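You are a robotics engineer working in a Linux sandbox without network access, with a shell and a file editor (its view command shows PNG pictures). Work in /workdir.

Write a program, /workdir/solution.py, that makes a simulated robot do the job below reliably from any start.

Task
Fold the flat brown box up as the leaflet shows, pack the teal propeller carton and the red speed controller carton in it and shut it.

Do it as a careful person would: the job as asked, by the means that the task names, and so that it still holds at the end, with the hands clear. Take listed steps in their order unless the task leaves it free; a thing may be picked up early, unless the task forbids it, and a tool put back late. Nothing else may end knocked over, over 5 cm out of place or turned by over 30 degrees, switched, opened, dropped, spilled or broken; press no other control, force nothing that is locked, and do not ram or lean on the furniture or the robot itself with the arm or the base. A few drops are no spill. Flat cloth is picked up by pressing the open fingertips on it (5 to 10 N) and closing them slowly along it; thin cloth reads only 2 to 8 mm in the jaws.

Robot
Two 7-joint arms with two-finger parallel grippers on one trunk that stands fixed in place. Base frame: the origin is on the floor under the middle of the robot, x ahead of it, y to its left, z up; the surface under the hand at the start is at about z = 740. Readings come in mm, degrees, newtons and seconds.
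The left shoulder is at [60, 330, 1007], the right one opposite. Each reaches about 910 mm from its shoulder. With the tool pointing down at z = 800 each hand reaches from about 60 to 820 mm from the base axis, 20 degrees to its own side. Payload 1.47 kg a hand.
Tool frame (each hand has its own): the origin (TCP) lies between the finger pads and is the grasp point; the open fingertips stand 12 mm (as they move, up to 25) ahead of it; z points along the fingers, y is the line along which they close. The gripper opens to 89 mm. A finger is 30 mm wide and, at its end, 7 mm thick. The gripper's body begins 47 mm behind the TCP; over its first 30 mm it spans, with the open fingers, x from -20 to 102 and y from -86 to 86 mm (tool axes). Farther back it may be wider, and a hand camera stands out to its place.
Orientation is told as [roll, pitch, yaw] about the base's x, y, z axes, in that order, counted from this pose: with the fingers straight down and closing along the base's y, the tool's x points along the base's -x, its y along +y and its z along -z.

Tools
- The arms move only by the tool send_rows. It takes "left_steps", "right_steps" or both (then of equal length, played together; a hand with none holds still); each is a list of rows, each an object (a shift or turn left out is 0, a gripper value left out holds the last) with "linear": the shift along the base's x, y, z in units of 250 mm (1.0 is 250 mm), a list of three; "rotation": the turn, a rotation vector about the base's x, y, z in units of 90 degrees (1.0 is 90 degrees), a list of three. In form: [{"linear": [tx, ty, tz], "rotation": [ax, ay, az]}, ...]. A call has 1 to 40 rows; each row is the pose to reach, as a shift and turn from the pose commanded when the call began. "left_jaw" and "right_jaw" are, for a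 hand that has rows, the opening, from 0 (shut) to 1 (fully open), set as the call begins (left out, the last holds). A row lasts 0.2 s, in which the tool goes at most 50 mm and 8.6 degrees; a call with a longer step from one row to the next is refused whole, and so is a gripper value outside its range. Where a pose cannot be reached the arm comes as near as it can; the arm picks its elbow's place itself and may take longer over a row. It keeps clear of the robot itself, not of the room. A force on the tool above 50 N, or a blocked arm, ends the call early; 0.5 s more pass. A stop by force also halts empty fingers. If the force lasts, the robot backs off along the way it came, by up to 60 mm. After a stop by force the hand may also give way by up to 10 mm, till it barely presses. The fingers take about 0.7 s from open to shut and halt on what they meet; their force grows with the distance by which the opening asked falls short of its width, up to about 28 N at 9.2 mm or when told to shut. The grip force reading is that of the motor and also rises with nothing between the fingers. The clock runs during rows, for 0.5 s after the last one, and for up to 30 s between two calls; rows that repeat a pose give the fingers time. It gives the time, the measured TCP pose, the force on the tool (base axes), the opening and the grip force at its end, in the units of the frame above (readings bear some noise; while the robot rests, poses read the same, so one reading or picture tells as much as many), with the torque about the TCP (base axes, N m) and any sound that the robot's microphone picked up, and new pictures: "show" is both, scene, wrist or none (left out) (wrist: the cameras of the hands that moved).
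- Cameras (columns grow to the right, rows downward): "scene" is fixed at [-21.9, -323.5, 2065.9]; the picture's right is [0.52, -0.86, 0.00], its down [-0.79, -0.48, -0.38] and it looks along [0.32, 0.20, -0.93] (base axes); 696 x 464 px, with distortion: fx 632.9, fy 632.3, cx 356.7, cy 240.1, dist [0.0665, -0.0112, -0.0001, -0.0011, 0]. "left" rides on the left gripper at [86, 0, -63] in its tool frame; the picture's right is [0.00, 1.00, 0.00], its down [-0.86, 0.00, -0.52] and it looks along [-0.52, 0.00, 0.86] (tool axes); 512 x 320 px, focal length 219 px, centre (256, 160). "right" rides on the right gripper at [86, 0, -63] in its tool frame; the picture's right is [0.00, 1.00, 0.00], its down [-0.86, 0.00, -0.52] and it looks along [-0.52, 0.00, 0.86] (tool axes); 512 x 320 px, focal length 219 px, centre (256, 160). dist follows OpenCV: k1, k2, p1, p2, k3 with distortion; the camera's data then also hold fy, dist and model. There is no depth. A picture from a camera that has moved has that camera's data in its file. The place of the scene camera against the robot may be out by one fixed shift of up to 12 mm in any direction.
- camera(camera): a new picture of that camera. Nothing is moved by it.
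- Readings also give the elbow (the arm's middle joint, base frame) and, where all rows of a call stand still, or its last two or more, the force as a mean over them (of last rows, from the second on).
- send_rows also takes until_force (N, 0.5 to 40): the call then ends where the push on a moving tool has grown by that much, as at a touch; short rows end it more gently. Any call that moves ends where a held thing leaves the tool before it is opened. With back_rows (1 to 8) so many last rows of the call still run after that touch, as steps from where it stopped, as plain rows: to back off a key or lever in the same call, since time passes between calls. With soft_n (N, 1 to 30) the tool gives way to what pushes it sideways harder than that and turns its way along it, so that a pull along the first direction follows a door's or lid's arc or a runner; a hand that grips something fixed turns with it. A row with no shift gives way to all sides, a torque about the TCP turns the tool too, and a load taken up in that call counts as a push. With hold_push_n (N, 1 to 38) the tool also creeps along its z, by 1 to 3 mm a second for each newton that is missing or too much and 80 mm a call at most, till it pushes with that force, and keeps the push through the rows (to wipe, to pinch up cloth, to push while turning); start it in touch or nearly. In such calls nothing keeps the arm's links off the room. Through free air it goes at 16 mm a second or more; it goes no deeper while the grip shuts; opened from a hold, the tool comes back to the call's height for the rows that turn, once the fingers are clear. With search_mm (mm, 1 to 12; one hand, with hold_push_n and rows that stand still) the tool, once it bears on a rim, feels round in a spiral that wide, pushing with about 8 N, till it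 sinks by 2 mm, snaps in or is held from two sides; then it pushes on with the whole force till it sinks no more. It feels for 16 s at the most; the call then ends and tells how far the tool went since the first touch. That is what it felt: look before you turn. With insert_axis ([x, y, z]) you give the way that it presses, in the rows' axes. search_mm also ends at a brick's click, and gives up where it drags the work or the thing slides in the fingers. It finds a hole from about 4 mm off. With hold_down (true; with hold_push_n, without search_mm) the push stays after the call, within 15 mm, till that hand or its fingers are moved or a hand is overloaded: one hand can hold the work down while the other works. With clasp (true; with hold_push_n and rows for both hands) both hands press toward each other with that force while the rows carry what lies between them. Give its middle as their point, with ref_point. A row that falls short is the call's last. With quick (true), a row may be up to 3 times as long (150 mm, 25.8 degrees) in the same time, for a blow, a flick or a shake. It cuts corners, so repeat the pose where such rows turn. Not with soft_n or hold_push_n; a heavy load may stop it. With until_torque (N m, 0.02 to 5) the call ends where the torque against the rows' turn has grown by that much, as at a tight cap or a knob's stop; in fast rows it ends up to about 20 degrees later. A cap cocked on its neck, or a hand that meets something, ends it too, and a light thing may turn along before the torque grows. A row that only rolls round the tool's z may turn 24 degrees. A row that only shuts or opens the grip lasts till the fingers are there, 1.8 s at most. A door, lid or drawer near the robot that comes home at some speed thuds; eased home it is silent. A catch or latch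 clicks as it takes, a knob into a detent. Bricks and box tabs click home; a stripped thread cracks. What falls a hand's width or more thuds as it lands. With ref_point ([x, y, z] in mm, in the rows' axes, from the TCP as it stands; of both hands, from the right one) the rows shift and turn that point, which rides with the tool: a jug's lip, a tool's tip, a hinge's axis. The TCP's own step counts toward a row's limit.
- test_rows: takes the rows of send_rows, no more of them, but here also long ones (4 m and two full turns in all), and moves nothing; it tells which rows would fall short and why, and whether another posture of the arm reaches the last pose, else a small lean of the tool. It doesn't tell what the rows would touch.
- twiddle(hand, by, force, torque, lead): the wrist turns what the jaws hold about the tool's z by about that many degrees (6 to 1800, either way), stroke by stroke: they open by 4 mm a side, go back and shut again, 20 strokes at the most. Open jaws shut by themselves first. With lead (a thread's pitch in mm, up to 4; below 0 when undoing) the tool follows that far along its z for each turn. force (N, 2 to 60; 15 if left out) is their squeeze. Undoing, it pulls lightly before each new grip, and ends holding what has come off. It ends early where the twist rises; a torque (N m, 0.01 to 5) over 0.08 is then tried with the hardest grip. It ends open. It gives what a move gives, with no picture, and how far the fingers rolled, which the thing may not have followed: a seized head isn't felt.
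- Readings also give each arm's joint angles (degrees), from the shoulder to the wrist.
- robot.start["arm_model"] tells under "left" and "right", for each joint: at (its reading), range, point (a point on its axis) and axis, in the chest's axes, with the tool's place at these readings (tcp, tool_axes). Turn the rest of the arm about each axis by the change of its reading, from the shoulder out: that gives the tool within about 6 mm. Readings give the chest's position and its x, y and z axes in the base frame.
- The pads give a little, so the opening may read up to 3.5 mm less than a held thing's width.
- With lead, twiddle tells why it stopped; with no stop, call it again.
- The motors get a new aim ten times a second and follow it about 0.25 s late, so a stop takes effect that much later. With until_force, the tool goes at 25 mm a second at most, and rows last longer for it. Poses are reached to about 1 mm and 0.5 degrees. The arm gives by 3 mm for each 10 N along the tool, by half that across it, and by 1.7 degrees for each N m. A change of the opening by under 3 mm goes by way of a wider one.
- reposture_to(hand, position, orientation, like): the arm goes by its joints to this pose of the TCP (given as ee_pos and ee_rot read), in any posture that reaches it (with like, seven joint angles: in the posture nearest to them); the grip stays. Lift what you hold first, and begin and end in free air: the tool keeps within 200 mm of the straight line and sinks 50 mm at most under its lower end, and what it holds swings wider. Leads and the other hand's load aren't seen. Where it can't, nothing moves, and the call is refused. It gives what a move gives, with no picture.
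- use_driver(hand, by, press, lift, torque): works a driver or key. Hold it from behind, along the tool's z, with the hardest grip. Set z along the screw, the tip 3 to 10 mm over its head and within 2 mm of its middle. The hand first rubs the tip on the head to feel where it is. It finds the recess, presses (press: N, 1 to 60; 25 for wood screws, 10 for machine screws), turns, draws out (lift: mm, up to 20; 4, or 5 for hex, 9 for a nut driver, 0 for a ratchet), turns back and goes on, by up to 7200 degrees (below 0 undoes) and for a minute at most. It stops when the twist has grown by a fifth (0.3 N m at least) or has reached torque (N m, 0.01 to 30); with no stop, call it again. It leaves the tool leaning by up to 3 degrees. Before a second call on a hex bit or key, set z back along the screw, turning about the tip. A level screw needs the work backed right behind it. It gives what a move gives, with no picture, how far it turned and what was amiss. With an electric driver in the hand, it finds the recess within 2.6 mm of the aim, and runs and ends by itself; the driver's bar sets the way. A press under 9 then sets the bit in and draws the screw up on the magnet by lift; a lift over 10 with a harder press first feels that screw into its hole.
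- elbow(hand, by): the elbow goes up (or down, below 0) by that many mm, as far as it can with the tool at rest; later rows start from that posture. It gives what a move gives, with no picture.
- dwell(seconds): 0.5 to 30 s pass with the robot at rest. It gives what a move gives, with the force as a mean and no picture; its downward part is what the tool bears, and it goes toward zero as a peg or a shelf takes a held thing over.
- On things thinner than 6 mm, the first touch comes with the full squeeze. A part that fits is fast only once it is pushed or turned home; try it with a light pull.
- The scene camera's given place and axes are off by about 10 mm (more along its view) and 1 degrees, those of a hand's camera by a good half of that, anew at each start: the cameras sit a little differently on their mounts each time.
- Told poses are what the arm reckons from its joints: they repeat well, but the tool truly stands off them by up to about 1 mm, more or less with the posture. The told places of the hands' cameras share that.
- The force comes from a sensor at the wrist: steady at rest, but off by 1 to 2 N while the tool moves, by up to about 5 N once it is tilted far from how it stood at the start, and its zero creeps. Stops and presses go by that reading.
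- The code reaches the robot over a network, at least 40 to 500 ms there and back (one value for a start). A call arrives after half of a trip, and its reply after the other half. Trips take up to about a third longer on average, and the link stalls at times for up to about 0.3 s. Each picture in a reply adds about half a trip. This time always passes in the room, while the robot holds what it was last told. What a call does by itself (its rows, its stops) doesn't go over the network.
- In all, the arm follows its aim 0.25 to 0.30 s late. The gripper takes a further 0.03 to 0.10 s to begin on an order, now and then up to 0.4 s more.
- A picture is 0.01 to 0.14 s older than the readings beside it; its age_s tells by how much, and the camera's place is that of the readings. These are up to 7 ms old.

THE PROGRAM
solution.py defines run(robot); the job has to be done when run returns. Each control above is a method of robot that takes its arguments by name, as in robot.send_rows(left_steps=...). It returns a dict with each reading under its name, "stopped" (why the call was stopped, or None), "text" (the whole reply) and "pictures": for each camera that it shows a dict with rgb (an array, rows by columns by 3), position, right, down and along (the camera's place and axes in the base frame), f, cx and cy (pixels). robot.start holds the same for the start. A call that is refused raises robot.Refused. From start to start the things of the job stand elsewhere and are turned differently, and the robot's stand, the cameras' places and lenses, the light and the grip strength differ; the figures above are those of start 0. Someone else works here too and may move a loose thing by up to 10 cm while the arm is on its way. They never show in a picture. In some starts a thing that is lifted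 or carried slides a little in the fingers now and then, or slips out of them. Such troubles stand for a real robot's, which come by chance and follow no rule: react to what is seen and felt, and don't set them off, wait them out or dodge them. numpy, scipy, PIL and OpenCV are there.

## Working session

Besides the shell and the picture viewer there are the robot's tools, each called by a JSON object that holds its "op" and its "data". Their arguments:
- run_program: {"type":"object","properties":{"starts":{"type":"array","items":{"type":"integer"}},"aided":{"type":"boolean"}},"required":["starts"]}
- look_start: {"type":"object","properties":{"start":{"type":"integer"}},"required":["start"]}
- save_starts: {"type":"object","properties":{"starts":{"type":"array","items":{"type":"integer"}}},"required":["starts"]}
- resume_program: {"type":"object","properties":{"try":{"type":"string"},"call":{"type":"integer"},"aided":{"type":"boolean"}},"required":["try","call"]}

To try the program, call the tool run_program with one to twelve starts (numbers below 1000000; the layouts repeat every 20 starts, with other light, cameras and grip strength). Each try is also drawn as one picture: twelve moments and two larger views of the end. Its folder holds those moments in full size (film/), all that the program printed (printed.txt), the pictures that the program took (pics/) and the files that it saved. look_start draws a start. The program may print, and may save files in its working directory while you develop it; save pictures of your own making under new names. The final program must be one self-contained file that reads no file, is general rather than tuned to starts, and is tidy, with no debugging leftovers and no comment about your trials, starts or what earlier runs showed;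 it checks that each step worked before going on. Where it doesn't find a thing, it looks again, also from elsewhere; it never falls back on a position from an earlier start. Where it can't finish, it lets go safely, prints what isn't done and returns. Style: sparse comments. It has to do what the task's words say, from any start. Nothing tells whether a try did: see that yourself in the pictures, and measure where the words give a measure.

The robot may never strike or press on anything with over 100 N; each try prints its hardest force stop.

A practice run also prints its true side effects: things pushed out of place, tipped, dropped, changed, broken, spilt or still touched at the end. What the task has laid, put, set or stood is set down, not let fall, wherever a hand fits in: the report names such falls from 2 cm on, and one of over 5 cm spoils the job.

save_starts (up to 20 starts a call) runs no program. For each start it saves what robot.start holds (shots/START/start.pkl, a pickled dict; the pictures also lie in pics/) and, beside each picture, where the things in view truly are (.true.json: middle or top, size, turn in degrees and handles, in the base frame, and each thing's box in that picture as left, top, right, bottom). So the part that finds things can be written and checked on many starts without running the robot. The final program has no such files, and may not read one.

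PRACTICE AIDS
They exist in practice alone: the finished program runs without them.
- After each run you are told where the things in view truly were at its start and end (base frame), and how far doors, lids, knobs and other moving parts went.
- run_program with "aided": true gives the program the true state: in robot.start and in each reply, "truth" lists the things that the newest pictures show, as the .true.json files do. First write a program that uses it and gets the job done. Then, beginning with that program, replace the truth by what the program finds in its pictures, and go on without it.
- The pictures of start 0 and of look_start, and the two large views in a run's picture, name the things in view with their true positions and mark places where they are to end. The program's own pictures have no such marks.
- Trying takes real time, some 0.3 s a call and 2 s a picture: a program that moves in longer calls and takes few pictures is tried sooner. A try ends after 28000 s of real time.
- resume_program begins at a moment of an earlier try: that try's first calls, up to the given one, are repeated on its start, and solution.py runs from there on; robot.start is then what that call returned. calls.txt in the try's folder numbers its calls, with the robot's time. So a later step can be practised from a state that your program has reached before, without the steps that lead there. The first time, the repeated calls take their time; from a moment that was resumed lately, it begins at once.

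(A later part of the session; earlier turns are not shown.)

```bash
cd /workdir; cat src/00_base.py src/05_shape.py src/10_eyes.py
```

```text
import math
import re
import numpy as np
import cv2
from scipy.optimize import least_squares, minimize
from scipy.spatial.transform import Rotation as Rot

DOWN = np.diag([-1.0, 1.0, -1.0])
X, Y, Z = np.eye(3)
HANDS = ("left", "right")
SHOULDERS = {"left": np.array([60.0, 330, 1007]), "right": np.array([60.0, -330, 1007])}


def vec(*a):
    return np.array(a, float)


def unit(v):
    v = np.asarray(v, float)
    return v / np.linalg.norm(v)


def turn(axis, deg):
    return Rot.from_rotvec(unit(axis) * math.radians(deg)).as_matrix()


def rotvec(R):
    return np.degrees(Rot.from_matrix(R).as_rotvec())


def from_rpy(rpy):
    return Rot.from_euler("xyz", rpy, degrees=True).as_matrix() @ DOWN


def to_rpy(R):
    return Rot.from_matrix(R @ DOWN).as_euler("xyz", degrees=True)


def blend(a, b, s):
    w = Rot.from_matrix(b[1] @ a[1].T).as_rotvec()
    return a[0] + (b[0] - a[0]) * s, Rot.from_rotvec(w * s).as_matrix() @ a[1]


def stop_row(why):
    row = re.search(r"row (\d+)", why)
    return int(row.group(1)) if row else 1


class Arms:
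    """Absolute poses (position, rotation matrix) on top of the relative rows."""

    def __init__(self, robot):
        self.robot = robot
        self.last = robot.start
        self.cmd = {h: self.pose(h) for h in HANDS}
        self.heard = []

    def pose(self, h):
        return np.array(self.last[h + "_ee_pos"], float), from_rpy(self.last[h + "_ee_rot"])

    def force(self, h):
        return np.array(self.last[h + "_wrist_force"], float)

    def width(self, h):
        return self.last[h + "_width"]

    def rows(self, h, poses):
        p0, R0 = self.cmd[h]
        return [{"linear": ((p - p0) / 250).tolist(), "rotation": (rotvec(R @ R0.T) / 90).tolist()} for p, R in poses]

    def steps(self, ways, mm, deg):
        """Cuts the ways into rows of at most mm and deg, the hands keeping step."""
        ways = {h: [self.cmd[h]] + w for h, w in ways.items()}
        path = {h: [] for h in ways}
        for i in range(max(len(w) for w in ways.values()) - 1):
            n = max(max(np.linalg.norm(w[i + 1][0] - w[i][0]) / mm,
                        np.linalg.norm(rotvec(w[i + 1][1] @ w[i][1].T)) / deg) for w in ways.values())
            n = max(1, math.ceil(n - 1e-6))
            for h, w in ways.items():
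                path[h] += [blend(w[i], w[i + 1], k / n) for k in range(1, n + 1)]
        return path

    def go(self, left=None, right=None, jaw=None, mm=40.0, deg=8.0, hold=0, **opts):
        """Passes through the poses given for each hand; jaw is in mm. Gives the reason if it is stopped."""
        ways = {h: w if isinstance(w, list) else [w] for h, w in (("left", left), ("right", right)) if w is not None}
        for h in jaw or {}:
            ways.setdefault(h, [self.cmd[h]])
        legs = max(len(w) for w in ways.values()) + hold
        ways = {h: w + w[-1:] * (legs - len(w)) for h, w in ways.items()}
        while any(ways.values()):
            path, n = self.steps(ways, mm, deg), 40
            for h, p in path.items():
                n = min([n] + [k for k, q in enumerate(p) if np.linalg.norm(rotvec(q[1] @ self.cmd[h][1].T)) > 150])
            args = {h + "_steps": self.rows(h, p[:n]) for h, p in path.items()}
            args.update({h + "_jaw": float(np.clip(w / 89.0, 0, 1)) for h, w in (jaw or {}).items()})
            self.last = self.robot.send_rows(**args, **opts)
            for sounds in re.findall(r"heard: (.*)", self.last["text"]):
                self.heard += re.findall(r"\w+", sounds)
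            for h in path:
                self.cmd[h] = self.reached(h, path[h][:n])
            why = self.last["stopped"]
            if why and "left the tool" in why:
                n, why = max(1, stop_row(why) - 1), None
            if why:
                return why
            ways = {h: p[n:] for h, p in path.items()}

    def reached(self, h, rows):
        why = self.last["stopped"]
        if not why:
            short = f"{h} hand out of reach" in self.last["text"]
            (p, R), give = self.pose(h), np.linalg.norm(self.force(h))
            off = max(np.linalg.norm(p - rows[-1][0]), np.linalg.norm(rotvec(R @ rows[-1][1].T)))
            return (p, R) if short and off > 1.5 + 0.5 * give else rows[-1]
        if "on the row's line" not in why:
            return self.pose(h)
        rows = [self.cmd[h]] + rows[:stop_row(why)]
        fine = [blend(a, b, s) for a, b in zip(rows[-5:], rows[-5:][1:]) for s in np.linspace(0, 1, 21)]
        return min(fine, key=lambda q: np.linalg.norm(q[0] - self.pose(h)[0]))
class Unfinished(Exception):
    pass


# The blank in its own frame (mm): u across, v toward the lid, the origin in the middle of the base.
CARD = 3.0
SIDE, EAR, WALL = 86.5, 73.3, 49.5
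FRONT, ROLL, FRONT_END = -76.5, -129.0, -178.0
BACK, LID, FLAP, LID_END = 76.4, 125.5, 268.5, 308.5
WING, WING_DEPTH = 82.0, 41.0
RIM = 52.0
HALF = [(82, -178), (82, -131), (136, -130), (136, 130), (84, 131), (110, 142), (123, 175), (123, 250),
        (82, 268), (65, 308.5)]
OUTLINE = np.array(HALF + [(-u, v) for u, v in HALF[::-1]], float)
CARTONS = {"teal": (90.0, 40.0, 20.0), "red": (58.0, 50.0, 20.0)}


def along(deg):
    return vec(math.cos(math.radians(deg)), math.sin(math.radians(deg)))


def on_lid(total, d=FLAP - LID):
    """Where the point d along the lid is (v, z) when the lid has been pushed round by total degrees."""
    wall = np.interp(total, (0, 30, 100, 180), (0, 25, 88, 90))
    return vec(BACK, CARD / 2) + (LID - BACK) * along(wall) + d * along(total)


class Frame:
    """A frame on the bench; for the box, u points away from the robot and v toward the lid."""

    def __init__(self, origin, v):
        self.origin = np.array(origin, float)
        v = unit([v[0], v[1], 0])
        u = np.cross(v, Z)
        self.axes = np.column_stack([u if u[0] > 0 else -u, v, Z])

    def point(self, p):
        p = np.asarray(p, float)
        return self.origin + p @ self.axes[:, :p.shape[-1]].T

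    def way(self, d):
        return self.axes[:, :len(d)] @ np.asarray(d, float)

    def local(self, p):
        return (np.asarray(p, float) - self.origin) @ self.axes

    def skew(self):
        return math.degrees(math.atan2(self.axes[1, 0], self.axes[0, 0]))


def gap(a, b):
    """The distance between the convex hulls of two sets of points on the bench; below 0 if they overlap."""
    hull = cv2.convexHull((a[:, None, :2] - b[None, :, :2]).reshape(-1, 2).astype(np.float32))
    return -cv2.pointPolygonTest(hull, (0.0, 0.0), True)


class Carton:
    """A carton lying with its length along frame's v; size is length, width, height."""

    def __init__(self, frame, size):
        self.frame, self.size = frame, size

    def corners(self):
        return self.frame.point(np.array([(-1, -1), (1, -1), (1, 1), (-1, 1)]) * (self.size[1] / 2, self.size[0] / 2))
def project(pic, points):
    d = np.asarray(points, float) - pic["position"]
    seen = d @ np.column_stack([pic["right"], pic["down"], pic["along"]])
    return seen[..., :2] / np.maximum(seen[..., 2:], 1e-3) * pic["f"] + (pic["cx"], pic["cy"])


def on_level(pic, pixels, z):
    offsets = (np.asarray(pixels) - (pic["cx"], pic["cy"])) / pic["f"]
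    rays = offsets @ np.array([pic["right"], pic["down"]]) + pic["along"]
    return pic["position"] + rays * ((z - pic["position"][2]) / rays[..., 2])[..., None]


def sample(pic, image, points):
    """The image's values where the picture shows these points; NaN outside of it."""
    return cv2.remap(image, np.float32(project(pic, points)), None, cv2.INTER_LINEAR, borderValue=(np.nan,) * 4)


def mesh(xs, ys, z):
    return np.stack(np.broadcast_arrays(xs[:, None], ys[None, :], z), -1)


def remounted(pic, mount):
    """The picture with its camera shifted (mm) and turned (degrees) in its own axes."""
    axes = np.column_stack([pic["right"], pic["down"], pic["along"]])
    right, down, ahead = (axes @ Rot.from_rotvec(mount[3:], degrees=True).as_matrix()).T
    return dict(pic, position=pic["position"] + axes @ mount[:3], right=right, down=down, along=ahead)


def colours(pic):
    """Redness, yellowness and brightness, logarithmic and counted from those of the wood and card."""
    r, g, b = np.log(cv2.GaussianBlur(np.float32(pic["rgb"]), (0, 0), 0.8) + 3).transpose(2, 0, 1)
    planes = np.array([r - g, g - b, (r + g) / 2])
    warm = planes[1] > np.percentile(planes[1], 60) - 0.2
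    wood = warm & (planes[0] < 0.6) & (planes[2] > np.percentile(planes[2], 45))
    return planes - np.median(planes[:, wood if wood.any() else warm], axis=1)[:, None, None]


def bench_edge(pics, table):
    """The x at which the bench's warm, bright wood begins."""
    xs, cuts = np.arange(130.0, 620), []
    for pic, ys in zip(pics, (np.arange(0.0, 350, 3), np.arange(-350.0, 0, 3))):
        rgb = np.float32(pic["rgb"])
        cuts.append(np.nan_to_num(sample(pic, 2 * rgb[..., 0] - rgb[..., 2], mesh(xs, ys, table))))
    profile = np.median(np.hstack(cuts), axis=1)
    rise = [profile[i + 5:i + 70].min() - profile[i - 5] for i in range(5, len(xs) - 70)]
    i = int(np.argmax(rise)) + 5
    near = np.arange(max(i - 8, 2), i + 9)
    return xs[near[np.argmax(profile[near + 2] - profile[near - 2])]]


def clutter(pics, edge, table):
    """Points of the big things on the bench: of the white leaflet, and of whatever else is not wood."""
    points = mesh(np.arange(edge + 220, edge + 520, 5), np.arange(-320.0, 640, 5), table)
    white, bright = np.zeros((2, *points.shape[:2]), np.uint8)
    for pic in pics:
        red, yellow, light = (sample(pic, plane, points) for plane in colours(pic))
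        white |= (yellow < -0.2) & (np.abs(red) < 0.3) & (light > -0.4)
        bright |= (red > 0.35) & (yellow > 0.1) & (light > -0.6)
    found = []
    for mask in (white, bright):
        _, labels, stats, _ = cv2.connectedComponentsWithStats(cv2.morphologyEx(mask, cv2.MORPH_OPEN, np.ones((2, 2))))
        found.append(points[(labels > 0) & (stats[labels, cv2.CC_STAT_WIDTH] > 28)])
    return found


def paint(pic, name):
    """Masks of a carton's colour, of what may be glare or print on it, and of the wood."""
    red, yellow, light = colours(pic)
    own = (red < -0.55) if name == "teal" else (red > 0.4) & (yellow < -0.15)
    pale = (yellow < -0.22) & (light > -0.5)
    return own & (light > -2.2), pale, (yellow > -0.2) & (np.abs(red) < 0.4)


def blobs(pic, name, level):
    """The patches of a carton's colour that are big enough, the biggest first: middle and mask."""
    _, labels, stats, middles = cv2.connectedComponentsWithStats(
        cv2.morphologyEx(np.uint8(paint(pic, name)[0]), cv2.MORPH_CLOSE, np.ones((3, 3))))
    found = []
    for k in range(1, len(stats)):
        middle = on_level(pic, middles[k], level + 15)
        depth = (middle - pic["position"]) @ pic["along"]
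        area = stats[k, cv2.CC_STAT_AREA] * (depth / pic["f"]) ** 2
        if depth > 0 and 400 < area < 12000:
            found.append((area, middle, labels == k))
    return [f[1:] for f in sorted(found, key=lambda f: -f[0])]


def fit_carton(pic, name, level, middle, patch):
    """The carton whose outline best covers the patch, and how well it does so (1 at best)."""
    own, pale, wood = paint(pic, name)
    gain = np.float32(np.where(own, 1.0, np.where(wood, -1.0, np.where(pale, 0.5, 0.0))))
    cube = np.array([(a, b, c) for a in (-0.5, 0.5) for b in (-0.5, 0.5) for c in (0, 1)])

    def placed(q, size):
        return Carton(Frame((middle[0] + q[0], middle[1] + q[1], level), along(q[2])), size)

    def cover(carton):
        length, width, height = carton.size
        hull = cv2.convexHull(np.int32(16 * project(pic, carton.frame.point(cube * (width, length, height)))))
        return cv2.fillConvexPoly(np.zeros(gain.shape, np.uint8), hull, 255, cv2.LINE_AA, 4)

    def loss(q, size):
        return -cv2.sumElems(cv2.multiply(gain, cover(placed(q, size)), dtype=cv2.CV_32F))[0]

    a, b, c = CARTONS[name]
    fits = []
    for size in ((a, b, c), (a, c, b), (b, c, a)):
        starts = sorted(((0, 0, deg) for deg in range(0, 180, 15)), key=lambda q: loss(q, size))
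        for q in starts[:2] + [(0, 0, starts[0][2] + 90)]:
            fit = minimize(loss, q, (size,), "Nelder-Mead",
                           options={"initial_simplex": np.vstack([q, q + 8 * np.eye(3)]), "xatol": 0.2, "fatol": 1e9})
            carton = placed(fit.x, size)
            inside = cover(carton) > 127
            match = min(1 - wood[inside].mean(), inside[patch].mean()) if inside.any() else 0
            fits.append((fit.fun * (1.05 if size[2] == c else 1), carton, match))
        if min(fits, key=lambda f: f[0])[2] > 0.93:
            break
    return min(fits, key=lambda f: f[0])[1:]
```

```bash
cd /workdir; cat src/12_marks.py src/20_hands.py
```

```text
PIECE = 32.0
# Kinds of mark: the channel, the half width of a dark band (0 for a step), the flanks, the usual contrast, a weight.
KINDS = {"crease": (0, 2, (5, 9), 0.026, 1.0), "double": (0, 5, (8, 12), 0.023, 0.8), "slot": (1, 1.5, (4, 7), 0.3, 0.8),
         "cut": (0, 0, (1, 7), 0.04, 0.4), "foot": (1, 0, (1, 4), 0.45, 0.7), "rim": (1, 0, (1, 4), 0.3, 0.5)}


def pieces(kind, axis, at, lo, hi, z=CARD, bright=1):
    """A line at u or v = at and its mirror image, as pieces: kind, axis across it, middle, bright side."""
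    if axis == 1 and lo == 0:
        spots = np.linspace(PIECE / 2 - hi, hi - PIECE / 2, round(2 * hi / PIECE))
        return [(kind, 1, vec(u, at, z), bright) for u in spots]
    spots = np.linspace(lo + PIECE / 2, hi - PIECE / 2, max(1, round((hi - lo) / PIECE)))
    if axis == 1:
        return [(kind, 1, vec(s * u, at, z), bright) for u in spots for s in (1, -1)]
    return [(kind, 0, vec(s * at, v, z), s * bright) for v in spots for s in (1, -1)]


def marks():
    """The lines that show at each stage of the folding."""
    front = pieces("double", 1, -128.5, 0, 80) + pieces("crease", 1, -77.3, 0, 26)
    inner = pieces("cut", 0, 83.8, -176, -138, 2) + pieces("slot", 1, -70.5, 31, 63)
    base = pieces("crease", 0, SIDE, -68, 68)
    sides = pieces("crease", 1, 73, 92, 134) + pieces("crease", 1, -73, 92, 134) + pieces("cut", 0, 136.6, -95, 95, 2)
    back, gap = pieces("crease", 1, 77, 0, 80), pieces("crease", 1, 77, 0, 26)
    lid = pieces("crease", 1, 126.6, 0, 80) + pieces("crease", 1, 269.4, 0, 70)
    wings = pieces("crease", 0, 81.6, 135, 262) + pieces("cut", 0, 124.8, 178, 248, 2)
    raised = pieces("foot", 0, 79.5, 140, 262, CARD, -1)
    feet, rims = pieces("foot", 0, 84.8, -62, 62, CARD, -1), pieces("rim", 0, 88, -66, 66, 51)
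    wall, top = pieces("foot", 1, -67.8, 0, 78), pieces("rim", 1, -77.3, 0, 80, 51, -1)

    def half(flat, upright):
        return [p for p in flat if p[2][0] < 0] + [p for p in upright if p[2][0] > 0]

    return {"flat": front + inner + base + sides + back + lid + wings,
            "one side": front + inner + half(base + sides, feet) + back + lid + wings,
            "sides": front + inner + feet + gap + lid + wings,
            "ears": front + feet + rims + gap + lid + wings,
            "tray": feet + rims + wall + gap + lid + wings,
            "lid": lid + wings,
            "one wing": lid + half(wings, raised),
            "wings": lid + raised,
            "open": feet + rims + wall + top + gap + pieces("crease", 1, 126, 0, 80, 9.5),
            "shut": rims + top + pieces("rim", 1, 79, 0, 80, 51)}


MARKS = marks()


def channels(pic):
    """A tint in which the bench's grain cancels and creases show, and the brightness; NaN on what is nearly black."""
    logs = np.log(np.float32(pic["rgb"]) + 3)
    light = (logs[..., 0] + logs[..., 1]) / 2
    image = np.dstack([light - 0.7 * logs[..., 2], light])
    black = cv2.morphologyEx(np.uint8(light < np.percentile(light, 80) - 1.55), cv2.MORPH_OPEN, np.ones((7, 7)))
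    image[cv2.dilate(black, np.ones((5, 5))) > 0] = np.nan
    return image


def contrast(image, kind, axis, step):
    """The contrast of a mark of this kind across the axis at each place, as a part of the usual one."""
    channel, half, (lo, hi), usual, _ = KINDS[kind]
    n = math.ceil(hi / step) + 1
    xs = np.arange(-n, n + 1) * step

    def mean(a, b):
        k = np.float32(np.clip(np.minimum(xs - a, b - xs) / step + 0.5, 0, 1))
        return cv2.filter2D(image[..., channel], -1, (k / k.sum()).reshape((-1, 1) if axis == 0 else (1, -1)))

    before, after = mean(-hi, -lo), mean(lo, hi)
    return (np.minimum(before, after) - mean(-half, half) if half else after - before) / usual


def clarity(contrasts):
    return np.clip(2 * contrasts - 0.5, 0, 1)


def search(pic, marks, guess, spread, turns):
    """The frame, within spread mm of the guess and turned by one of the turns, whose marks show best."""
    image, step, best = channels(pic), 2.0, (-1e9, None)
    n = int(spread / step)
    middles = np.array([m[2] for m in marks])
    low, high = middles.min(0) - spread - 24, middles.max(0) + spread + 24
    us, vs = np.arange(low[0], high[0], step), np.arange(low[1], high[1], step)
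    shifts = np.arange(-n, n + 1) * step
    for deg in turns:
        frame = Frame(guess.origin, turn(Z, deg) @ guess.axes[:, 1])
        seen, shown, score = {}, {}, np.zeros((2 * n + 1, 2 * n + 1), np.float32)
        for kind, axis, (u, v, z), bright in marks:
            z = z if z > 5 else CARD
            if z not in seen:
                seen[z] = sample(pic, image, frame.point(mesh(us, vs, z)))
            key = kind, axis, z, 1 if KINDS[kind][1] else bright
            if key not in shown:
                k = np.full(round(PIECE / step) - 1, 1 / (round(PIECE / step) - 1), np.float32)
                smooth = cv2.filter2D(seen[z], -1, k.reshape((1, -1) if axis == 0 else (-1, 1)))
                shown[key] = KINDS[kind][4] * clarity(key[3] * np.nan_to_num(contrast(smooth, kind, axis, step)))
            i, j = round((u - low[0]) / step), round((v - low[1]) / step)
            score += shown[key][i - n:i + n + 1, j - n:j + n + 1]
        i, j = np.unravel_index(score.argmax(), score.shape)
        if score[i, j] > best[0]:
            best = score[i, j], Frame(frame.point((shifts[i], shifts[j])), frame.axes[:, 1])
    return best


def measure(pic, marks, frame, slack):
    """Where each mark shows within slack mm of its place: the mark, its offset, its weight."""
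    image, found = channels(pic), []
    offsets = np.arange(-slack - 14.0, slack + 15)
    grid = mesh(offsets, np.linspace(-PIECE / 2, PIECE / 2, 25), 0.0)
    for mark in marks:
        kind, axis, middle, bright = mark
        strip = middle + (grid if axis == 0 else grid[..., [1, 0, 2]])
        profile = sample(pic, image, frame.point(strip)).mean(axis=1, keepdims=True)
        c = contrast(profile, kind, 0, 1.0)[14:-14, 0] * (1 if KINDS[kind][1] else bright)
        k = int(np.nan_to_num(c).argmax())
        if 0 < k < len(c) - 1 and c[k] > 0.3 and c[k - 1] + c[k + 1] < 2 * c[k]:
            peak = k - slack + (c[k + 1] - c[k - 1]) / (4 * c[k] - 2 * c[k - 1] - 2 * c[k + 1])
            found.append((mark, peak, KINDS[kind][4] * clarity(c[k])))
    return found


def refine(pic, marks, frame, slacks=(6, 4)):
    """Fits the frame to the marks; also gives the weight of those that agree, across u and across v."""
    support = np.zeros(2)
    for slack in slacks:
        found = measure(pic, marks, frame, slack)
        if not found:
            return frame, np.zeros(2)
        A = np.array([(1, 0, -p[1] / 100) if axis == 0 else (0, 1, p[0] / 100) for (_, axis, p, _), _, _ in found])
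        b, w = np.array([f[1:] for f in found]).T
        q = np.zeros(3)
        for _ in range(8):
            agree = w / (1 + ((A @ q - b) / (0.3 * slack)) ** 2)
            q = np.linalg.solve((A.T * agree) @ A + 0.05 * np.eye(3), (A.T * agree) @ b)
        frame = Frame(frame.point(q[:2]), frame.way((-q[2] / 100, 1)))
        support = agree @ A[:, :2]
    return frame, support


def fit_mount(pics, frame):
    """How a camera sits off its told place, from its pictures of the flat blank; also the frame and the misfit."""
    marks = [m for m in MARKS["flat"] if m[0] in ("crease", "double")]
    mount = np.zeros(6)
    frames = [refine(p, MARKS["flat"], search(p, MARKS["flat"], frame, 24, np.arange(-3, 3.1, 1.5))[1])[0] for p in pics]
    for slack in (8, 4, 4):
        views = []
        for pic, f in zip(pics, frames):
            seen = remounted(pic, mount)
            found = measure(seen, marks, f, slack)
            axes, middles = np.array([np.eye(3)[m[1]] for m, _, _ in found]), np.array([m[2] for m, _, _ in found])
            if len(found) < 8:
                return mount, frame, 99.0
            offsets, weights = np.array([f[1:] for f in found]).T
            views.append((pic, project(seen, f.point(middles + axes * offsets[:, None])), axes, middles, weights))

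        def moved(q):
            return Frame(frame.origin + (q[6], q[7], 0), turn(Z, q[8]) @ frame.axes[:, 1])

        def misses(q):
            level, f = frame.origin[2] + CARD, moved(q)
            return np.hstack([w * ((f.local(on_level(remounted(p, q[:6]), px, level)) - m) * a).sum(1)
                              for p, px, a, m, w in views] + [q[:3] / 12, q[3:6] / 1.2])

        fit = least_squares(misses, np.append(mount, (0, 0, 0)), loss="cauchy", f_scale=0.2 * slack)
        mount, frame = fit.x[:6], moved(fit.x)
        frames = [frame] * len(pics)
    return mount, frame, float(np.median(np.abs(fit.fun)))
def reach(jaw):
    """How far the fingertips stand ahead of the TCP at this opening."""
    return math.sqrt(55.0 ** 2 - (jaw / 2 - 9) ** 2) - 29.8


def attitude(cam, lean=(0, 0, 0)):
    """Fingers down, the camera toward cam, the wrist leant toward lean by its length in degrees."""
    x = unit([cam[0], cam[1], 0])
    R = np.column_stack([x, np.cross(-Z, x), -Z])
    deg = np.linalg.norm(lean)
    return turn(np.cross(Z, lean), deg) @ R if deg > 1e-6 else R


def split(h, R):
    """The inverse of attitude: the yaw within what this wrist can turn, and the lean."""
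    axis = np.cross(Z, -R[:, 2])
    s = np.linalg.norm(axis)
    deg = math.degrees(math.atan2(s, -R[2, 2]))
    lean = np.cross(axis, Z) / s * deg if s > 1e-6 else np.zeros(3)
    x = (turn(axis, -deg) @ R if s > 1e-6 else R)[:, 0]
    low = -35 if h == "left" else -325
    return (math.degrees(math.atan2(-x[1], -x[0])) - low) % 360 + low, lean


def other(h):
    return "left" if h == "right" else "right"


class Hands:
    """Moves of the fingertips, given in the box's frame."""

    def __init__(self, robot):
        self.robot = robot
        self.arms = Arms(robot)
        self.jaw = {h: self.arms.width(h) for h in HANDS}
        self.pressing = {}
        self.table = 740.0
        self.box = None

    def move(self, h, way=None, jaw=None, **opts):
        if jaw is not None:
            self.jaw[h] = jaw
        return self.arms.go(**{h: way}, jaw=None if jaw is None else {h: jaw}, **opts)

    def shifted(self, h, d):
        return self.arms.cmd[h][0] + d, self.arms.cmd[h][1]

    def route(self, h, goal, over):
        (p0, R0), (p1, R1) = self.arms.cmd[h], goal
        z = self.table + over
        a, b = vec(p0[0], p0[1], max(p0[2], z)), vec(p1[0], p1[1], max(p1[2], z))
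        (y0, l0), (y1, l1) = split(h, R0), split(h, R1)
        n = max(1, math.ceil(abs(y1 - y0) / 45))
        way = [(a, R0)]
        for s in np.arange(1, n + 1) / n:
            way.append((a + (b - a) * s, attitude(turn(Z, y0 + (y1 - y0) * s) @ -X, l0 + (l1 - l0) * s)))
        return way + [goal]

    def elbow_in(self, h):
        """Keeps the elbow over the bench, away from the walls."""
        if abs(self.arms.last[h + "_elbow"][1]) > (370 if h == "right" else 520):
            self.arms.last = self.robot.elbow(hand=h, by=150)

    def travel(self, h, way, jaw=None, mm=40.0):
        """Follows a route in stretches of a quarter turn at most, minding the elbow in between."""
        while way:
            n = 3 if len(way) == 3 else 2
            self.elbow_in(h)
            why = self.move(h, way[:n], jaw, mm=mm)
            if why:
                return why
            way = way[n:]

    def fly(self, h, goal, jaw=None, over=110, exact=True):
        self.let_go(h)
        way = self.route(h, goal, over)
        if jaw is not None and abs(jaw - self.jaw[h]) > 1 and way[0][0][2] > self.arms.cmd[h][0][2] + 1:
            self.move(h, way.pop(0))
        why = self.travel(h, way, jaw)
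        if exact and not why and np.linalg.norm(self.arms.pose(h)[0] - goal[0]) > 1.5:
            self.arms.cmd[h] = self.arms.pose(h)
            why = self.move(h, goal)
        if why or np.linalg.norm(self.arms.pose(h)[0] - goal[0]) > (6 if exact else 120):
            self.log("fly", h, self.arms.last[h + "_joint angles"], goal[0])
            raise Unfinished(f"the {h} hand did not get to its place")

    def tip(self, p, cam, lean=(0, 0), jaw=0.0, pad=None, frame=None):
        """The pose with the fingertips' middle at p, or the tip of the pad on the side given."""
        frame = frame or self.box
        R = attitude(frame.way(cam), frame.way(lean))
        q = frame.point(p) - reach(jaw) * R[:, 2]
        if pad is not None:
            q -= np.sign(R[:, 1] @ frame.way(pad)) * R[:, 1] * jaw / 2
        return q, R

    def felt(self, h):
        return self.arms.force(h) @ self.box.axes

    def above(self, h, pose):
        return (self.arms.pose(h)[0] - pose[0])[2]

    def end_of(self, h):
        """+1 for the hand at the lid's end of the box, -1 for the hand at its front."""
        return 1 if (self.box.axes[1, 1] > 0) == (h == "left") else -1

    def hand_at(self, end):
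        return "left" if self.end_of("left") == end else "right"

    def feel(self, h, at, z, depth=2.0):
        """Presses lightly on a surface expected at height z; gives the height at which it is met, or None."""
        free = self.felt(h)[2]
        stopped = self.move(h, at(z - depth), mm=4, hold=2, until_force=15)
        if stopped or self.felt(h)[2] - free > 1.5:
            return self.above(h, at(0))

    def press(self, h, at, z, push, start=11):
        """Sets the shut fingers on the surface expected at height z and keeps pressing straight down on it."""
        self.fly(h, at(z + start), jaw=0, over=max(110, z + start + 40))
        free = self.felt(h)
        if start > 12:
            self.move(h, at(z + 8), mm=6)
        met = self.feel(h, at, z, 1.0)
        met = self.feel(h, at, z, 4.5) if met is None else met
        self.log("touch", h, met)
        if met is None or abs(met - z) > 5:
            self.move(h, self.shifted(h, 60 * Z))
            return False
        self.pressing[h] = at(met + 3)
        self.move(h, at(met - 0.35 * push), mm=4, hold=1)
        for _ in range(6):
            error = self.felt(h) - free - push * Z
            if np.abs(error).max() < 2.5:
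                break
            self.move(h, self.shifted(h, self.box.way(np.clip(0.45 * error, -5, 5))), mm=4, hold=1)
        self.log("eased", h, _)
        self.move(h, self.arms.cmd[h], hold=1, hold_push_n=-(self.arms.force(h) @ self.arms.cmd[h][1][:, 2]).clip(-34, -15), hold_down=True)
        self.log("hold", h)
        return (self.felt(h) - free)[2] > push / 2

    def let_go(self, h, away=100 * Z):
        if h in self.pressing:
            p, R = self.pressing.pop(h)
            self.move(h, [(p, R), (p + away, R)], mm=16)
```

```bash
cd /workdir; cat src/30_sight.py src/dbg.py src/exp.py
```

```text
class Sight(Hands):
    """Finds the box and the cartons with the hands' cameras."""

    def __init__(self, robot):
        super().__init__(robot)
        self.mount = {h: np.zeros(6) for h in HANDS}
        self.stage = "flat"
        self.edge = self.leaflet = self.pad = None
        self.cartons = {}

    def picture(self, h):
        return remounted(self.robot.camera(camera=h)["pictures"][h], self.mount[h])

    def park(self, h):
        y = 430 if h == "left" else -230
        if abs(self.arms.cmd[h][0][1]) < abs(y) - 60 or self.arms.cmd[h][0][2] < self.table + 150:
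            self.fly(h, (vec(440, y, self.table + 210), attitude(X)), over=170)

    def view(self, h, spot, cam, height, lean=20.0):
        """A picture of the spot from this height, the camera leading toward cam."""
        R = attitude(cam, -lean * cam)
        p = vec(spot[0], spot[1], self.table + height)
        p -= cam * ((R @ (86, 0, -63)) @ cam - (height + 100) * math.tan(math.radians(20 - lean)))
        wrist = p - 247 * R[:, 2] - SHOULDERS[h]
        p[0] += max(0, math.sqrt(max(0, 330 ** 2 - wrist[1] ** 2)) - wrist[0])
        self.fly(h, (p, R), 89, over=min(height, 170), exact=False)
        return self.picture(h)

    def stand_by(self, h, aside=0.0):
        e = self.end_of(h)
        high = 190 if e > 0 and self.stage == "open" else 140
        self.fly(h, self.tip((aside, 185 if e > 0 else -130, high), (0, e), jaw=89), 89, over=high + 10, exact=False)

    # ---- the box ----

    def locate(self, pic, wide):
        """Updates the box's frame from a picture; gives how far it has moved, or None if it does not show."""
        marks = MARKS[self.stage]
        score, frame = search(pic, marks, self.box, 16, np.arange(-4.5, 5, 1.5))
        if wide:
            far = search(pic, marks, self.box, 130, np.arange(-33, 34, 1.5))
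            score, frame = far if far[0] > 1.25 * score else (score, frame)
        frame, support = refine(pic, marks, frame)
        self.note(frame, score, support)
        if support.min() < 2 or support.sum() < 7:
            return None
        moved = np.linalg.norm(frame.point(OUTLINE) - self.box.point(OUTLINE), axis=1).max()
        self.box = frame
        return moved

    def track(self, h):
        """Looks at the box from this hand's end of it, again if it has moved or does not show."""
        for tries, aside in enumerate((0, 0, -35, 35, 0)):
            self.stand_by(h, aside)
            moved = self.locate(self.picture(h), wide=tries > 1 or not self.pressing)
            if moved is not None and moved < 30:
                return
        raise Unfinished("the box is not to be seen")

    def find_box(self, h, v, height):
        """Looks down on the box around v, from other places if need be; gives the picture."""
        self.park(other(h))
        for dx, dy in ((0, 0), (0, 0), (40, -50), (-40, 50), (0, -120), (0, 0)):
            pic = self.view(h, self.box.point((0, v)) + (dx, dy, 0), X, height)
            moved = self.locate(pic, wide=True)
            if moved is not None and moved < 45:
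                return pic
        raise Unfinished("the box is not to be seen")

    def overview(self, h, x, y, lean=31):
        self.fly(h, (vec(x, y, self.table + 280), attitude(X, -lean * X)), 89, over=280, exact=False)
        return self.picture(h)

    def survey(self):
        """Finds the bench's edge, what stands on the bench, the blank and the cartons."""
        self.edge = bench_edge([self.overview(h, 440, y, 20) for h, y in (("right", -200), ("left", 200))][::-1], self.table)
        x = max(self.edge + 190, 490)
        pics = [self.overview("right", x, -200), self.overview("left", x, 200)]
        self.leaflet, self.pad = clutter(pics, self.edge, self.table)
        for y in (200, 330, 70):
            pic = pics[1] if y == 200 else self.overview("left", x, y)
            guesses = [Frame((self.edge + 180, y, self.table), v) for v in (Y, -Y)]
            score, self.box = max((search(pic, MARKS["flat"], g, 190, np.arange(-45, 46, 1.5)) for g in guesses),
                                  key=lambda found: found[0])
            if score > 24 and self.locate(pic, wide=False) is not None:
                break
        else:
            raise Unfinished("the flat box was not found")
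        self.spot_cartons(pics[0])

    def calibrate(self):
        """Finds how each camera sits on its hand from three views of the flat blank."""
        for h in HANDS[::-1]:
            self.park(other(h))
            out = Y if h == "left" else -Y
            for _ in range(3):
                self.mount[h] = np.zeros(6)
                middle = self.box.point((0, 60))
                pics = [self.view(h, middle + dy * out, cam, height, lean)
                        for cam, lean, dy, height in ((-out, 20, -100, 180), (X, 20, 0, 220), (out, 0, 150, 190))]
                self.locate(pics[-1], wide=True)
                mount, frame, misfit = fit_mount(pics, self.box)
                self.note(frame, misfit, mount)
                if misfit < 0.8:
                    self.mount[h], self.box = mount, frame
                    break
            else:
                raise Unfinished(f"the {h} camera's views of the blank do not agree")

    # ---- the cartons ----

    def see_carton(self, pic, name, good=0.85):
        """Updates a carton's place from a picture; tells whether it showed whole."""
        for middle, patch in blobs(pic, name, self.table)[:3]:
            if middle[0] > self.edge - 20 and not patch[[0, -1]].any() and not patch[:, [0, -1]].any():
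                carton, match = fit_carton(pic, name, self.table, middle, patch)
                self.note(carton, name, match)
                if match > good:
                    self.cartons[name] = carton
                    return True
        return False

    def spot_cartons(self, pic):
        for name in CARTONS:
            if not self.see_carton(pic, name, 0.75):
                self.find_carton(name)

    def find_carton(self, name, near=None):
        """Looks at a carton from close by, searching the bench if it is not where it was."""
        if near is None and name in self.cartons:
            near = self.cartons[name].frame.origin
        places = [(150, -220), (330, -220), (150, 0), (330, 0), (150, -340)]
        while True:
            if near is not None:
                pic = self.view("right", near, X, 160, np.interp(near[0], (450, 600), (0, 20)))
                if self.see_carton(pic, name):
                    return self.cartons[name]
            if not places:
                raise Unfinished(f"the {name} carton was not found")
            dx, y = places.pop(0)
            seen = blobs(self.overview("right", max(self.edge + dx, 490), y), name, self.table)
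            near = next((middle for middle, _ in seen if middle[0] > self.edge - 20 and abs(middle[1]) < 520), None)

    def packed(self, pic, name):
        return any(np.all(np.abs(self.box.local(middle)[:2]) < (72, 62)) for middle, _ in blobs(pic, name, self.table + CARD))
import pickle
SHORT={'left side':'sL','right side':'sR','left front ear':'efL','right front ear':'efR','left back ear':'ebL','right back ear':'ebR','front wall':'fw','wall top':'top','inner wall':'in','back wall':'bw','lid':'lid','left lid wing':'wL','right lid wing':'wR','lid flap':'flap'}
DEEP=set(); SEEN={}; SHOTS=[]; SAID={}
def things(r): return {t['name'].replace('flat brown box ',''):t for t in r.get('truth',[])}
def angles(r):
    T=things(r); out=[]
    for k,s in SHORT.items():
        if k in T and abs(T[k]['now']-SAID.get(k,0))>=1.5: out.append(f"{s}={T[k]['now']:.0f}"); SAID[k]=T[k]['now']
    return ' '.join(out)
def true_frame(r):
    T=things(r); b=T['flat brown box']; c=vec(*b['centre']); c[2]=740
    return Frame(c,turn(Z,b['yaw'])@Y)
def notes(r): return [l[:170] for l in r['text'].split('\n') if any(w in l for w in ('short','leant','sound','click','heard','left the','slid','clear of'))]
def f1(v): return '['+' '.join(f'{x:.1f}' for x in v)+']'
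def _log(self,tag,h,*more):
    r=self.arms.last
    if tag in DEEP: r=dict(r,truth=self.robot.camera(camera='scene')['truth']+r['truth'])
    p,R=self.arms.pose(h); b=things(r).get('flat brown box')
    print(f"{r['t']:.0f}s",tag,h[0],*[f'{m:.1f}' if isinstance(m,float) else m for m in more],(r['stopped'] or '')[:7],*((f1(self.box.local(p+reach(self.arms.width(h))*R[:,2])),'F',f1(self.felt(h))) if self.box else ()),angles(r),
          *(('box',f1(self.box.local(b['centre'])[:2]),round((b['yaw']-math.degrees(math.atan2(-self.box.axes[0,1],self.box.axes[1,1]))+180)%360-180),b['tilt'] or '') if b and self.box else ()))
Hands.log=_log
def _picture(self,h):
    r=self.robot.camera(camera=h); pic=r['pictures'][h]; SEEN.update(things(r))
    SHOTS.append(dict(hand=h,stage=self.stage,pic=pic,pose=self.arms.pose(h),truth=r.get('truth',[]),t=self.arms.last['t'],pressing=set(self.pressing),mount=self.mount[h],guess=self.box and (self.box.origin,self.box.axes[:,1])))
    return remounted(pic,self.mount[h])
Sight.picture=_picture
def tframe(sh):
    T=things(sh)
    if 'flat brown box' not in T: return None
    b=T['flat brown box']; c=np.array(b['centre'][:2],float); a=np.radians(b['yaw']); v=np.array([-np.sin(a),np.cos(a)]); u=np.array([v[1],-v[0]])
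    P=np.array([c]+[T[k]['centre'][:2] for k in ('front wall','wall top','inner wall','back wall','lid','lid flap') if k in T],float)-c
    A=np.vstack([np.column_stack([np.ones(len(P)),P@v]),[0,57]]); k=np.linalg.lstsq(A,np.append(P@u,0),rcond=None)[0]
    return Frame(np.append(c+k[0]*u,740),v+k[1]*u)
def _note(self,f,a,b):
    sh=SHOTS[-1]; head=f"   see {len(SHOTS)-1} {sh['hand'][0]} {self.stage}"
    if isinstance(f,Carton):
        t=[t for k,t in things(sh).items() if k.startswith(a)]; e=''
        if t:
            t=t[0]; yaw=t['yaw']+(0 if t['size'][0]>t['size'][1] else 90)
            e='err '+f1([*(f.frame.origin-t['centre'])[:2],(math.degrees(math.atan2(f.frame.axes[1,1],f.frame.axes[0,1]))-yaw+90)%180-90])
        print(head,a,f.size[2],f1(f.frame.origin[:2]),f'{b:.2f}',e)
    else:
        t=tframe(sh); e=''
        if t: p=t.local(sh['pose'][0])[:2].clip(-200,200); e='err '+f1([*(t.local(f.point(p))[:2]-p),f.skew()-t.skew()])
        print(head,f1([*f.origin[:2],f.skew()]),f'{a:.1f}',f1(b),e)
Sight.note=_note
def quiet(f):
    import io,contextlib,traceback
    def g(robot):
        buf=io.StringIO(); SEEN.update(things(robot.start))
        try:
            with contextlib.redirect_stdout(buf):
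                try: f(robot)
                except Exception: print(traceback.format_exc()[-700:])
        finally:
            buf.write(str({k:v for k,v in NEED.items() if v>600})+str({k:v for k,v in ELB.items() if v<-390})+'\n')
            open("log.txt","w").write(buf.getvalue()); pickle.dump(SHOTS,open("shots.pkl","wb"))
    return g
def resumed(robot,stage,run,pressing=()):
    j=Job(robot); j.stage=stage; j.pressing={h:(j.arms.pose(h)[0]+5*Z,j.arms.pose(h)[1]) for h in pressing}
    j.mount={h:np.array(m) for h,m in zip(HANDS,run['mount'])}; j.edge=run['edge']; j.box=Frame((*run['box'][:2],740),along(run['box'][2]))
    return j
SH={'left':vec(60,330,1007),'right':vec(60,-330,1007)}; NEED={}; ELB={}
def need(h,p,R):
    f=p-247*R[:,2]-SH[h]; a=f@R[:,2]; r=np.linalg.norm(f-a*R[:,2])
    return math.hypot(a,r-76)
_go=Arms.go
def go2(self,*a,**k):
    import sys
    out=_go(self,*a,**k); f=sys._getframe(1)
    while f.f_code.co_name in ('move','fly','go','travel'): f=f.f_back
    for h in HANDS:
        if k.get(h) is not None: NEED[f.f_code.co_name]=max(NEED.get(f.f_code.co_name,0),round(need(h,*self.cmd[h])))
    ELB[f.f_code.co_name]=min(ELB.get(f.f_code.co_name,0),round(self.last['right_elbow'][1]))
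    n=[l for l in notes(self.last) if 'click' not in l]
    if n or (self.last['stopped'] and 'until_force' not in k) or 'above 50' in self.last['text']: print('  !',f"{self.last['t']:.0f}s",f.f_code.co_name,n,(self.last['stopped'] or '')[:90])
    return out
Arms.go=go2
@quiet
def run(robot):
    j=Job(robot); j.survey()
    print('edge',j.edge,'leaflet',len(j.leaflet),len(j.leaflet) and j.leaflet[:,0].min()-j.edge,'pad',len(j.pad),len(j.pad) and f1(j.pad.min(0)[:2]-(j.edge,0)))
    for n in CARTONS: j.find_carton(n)
```

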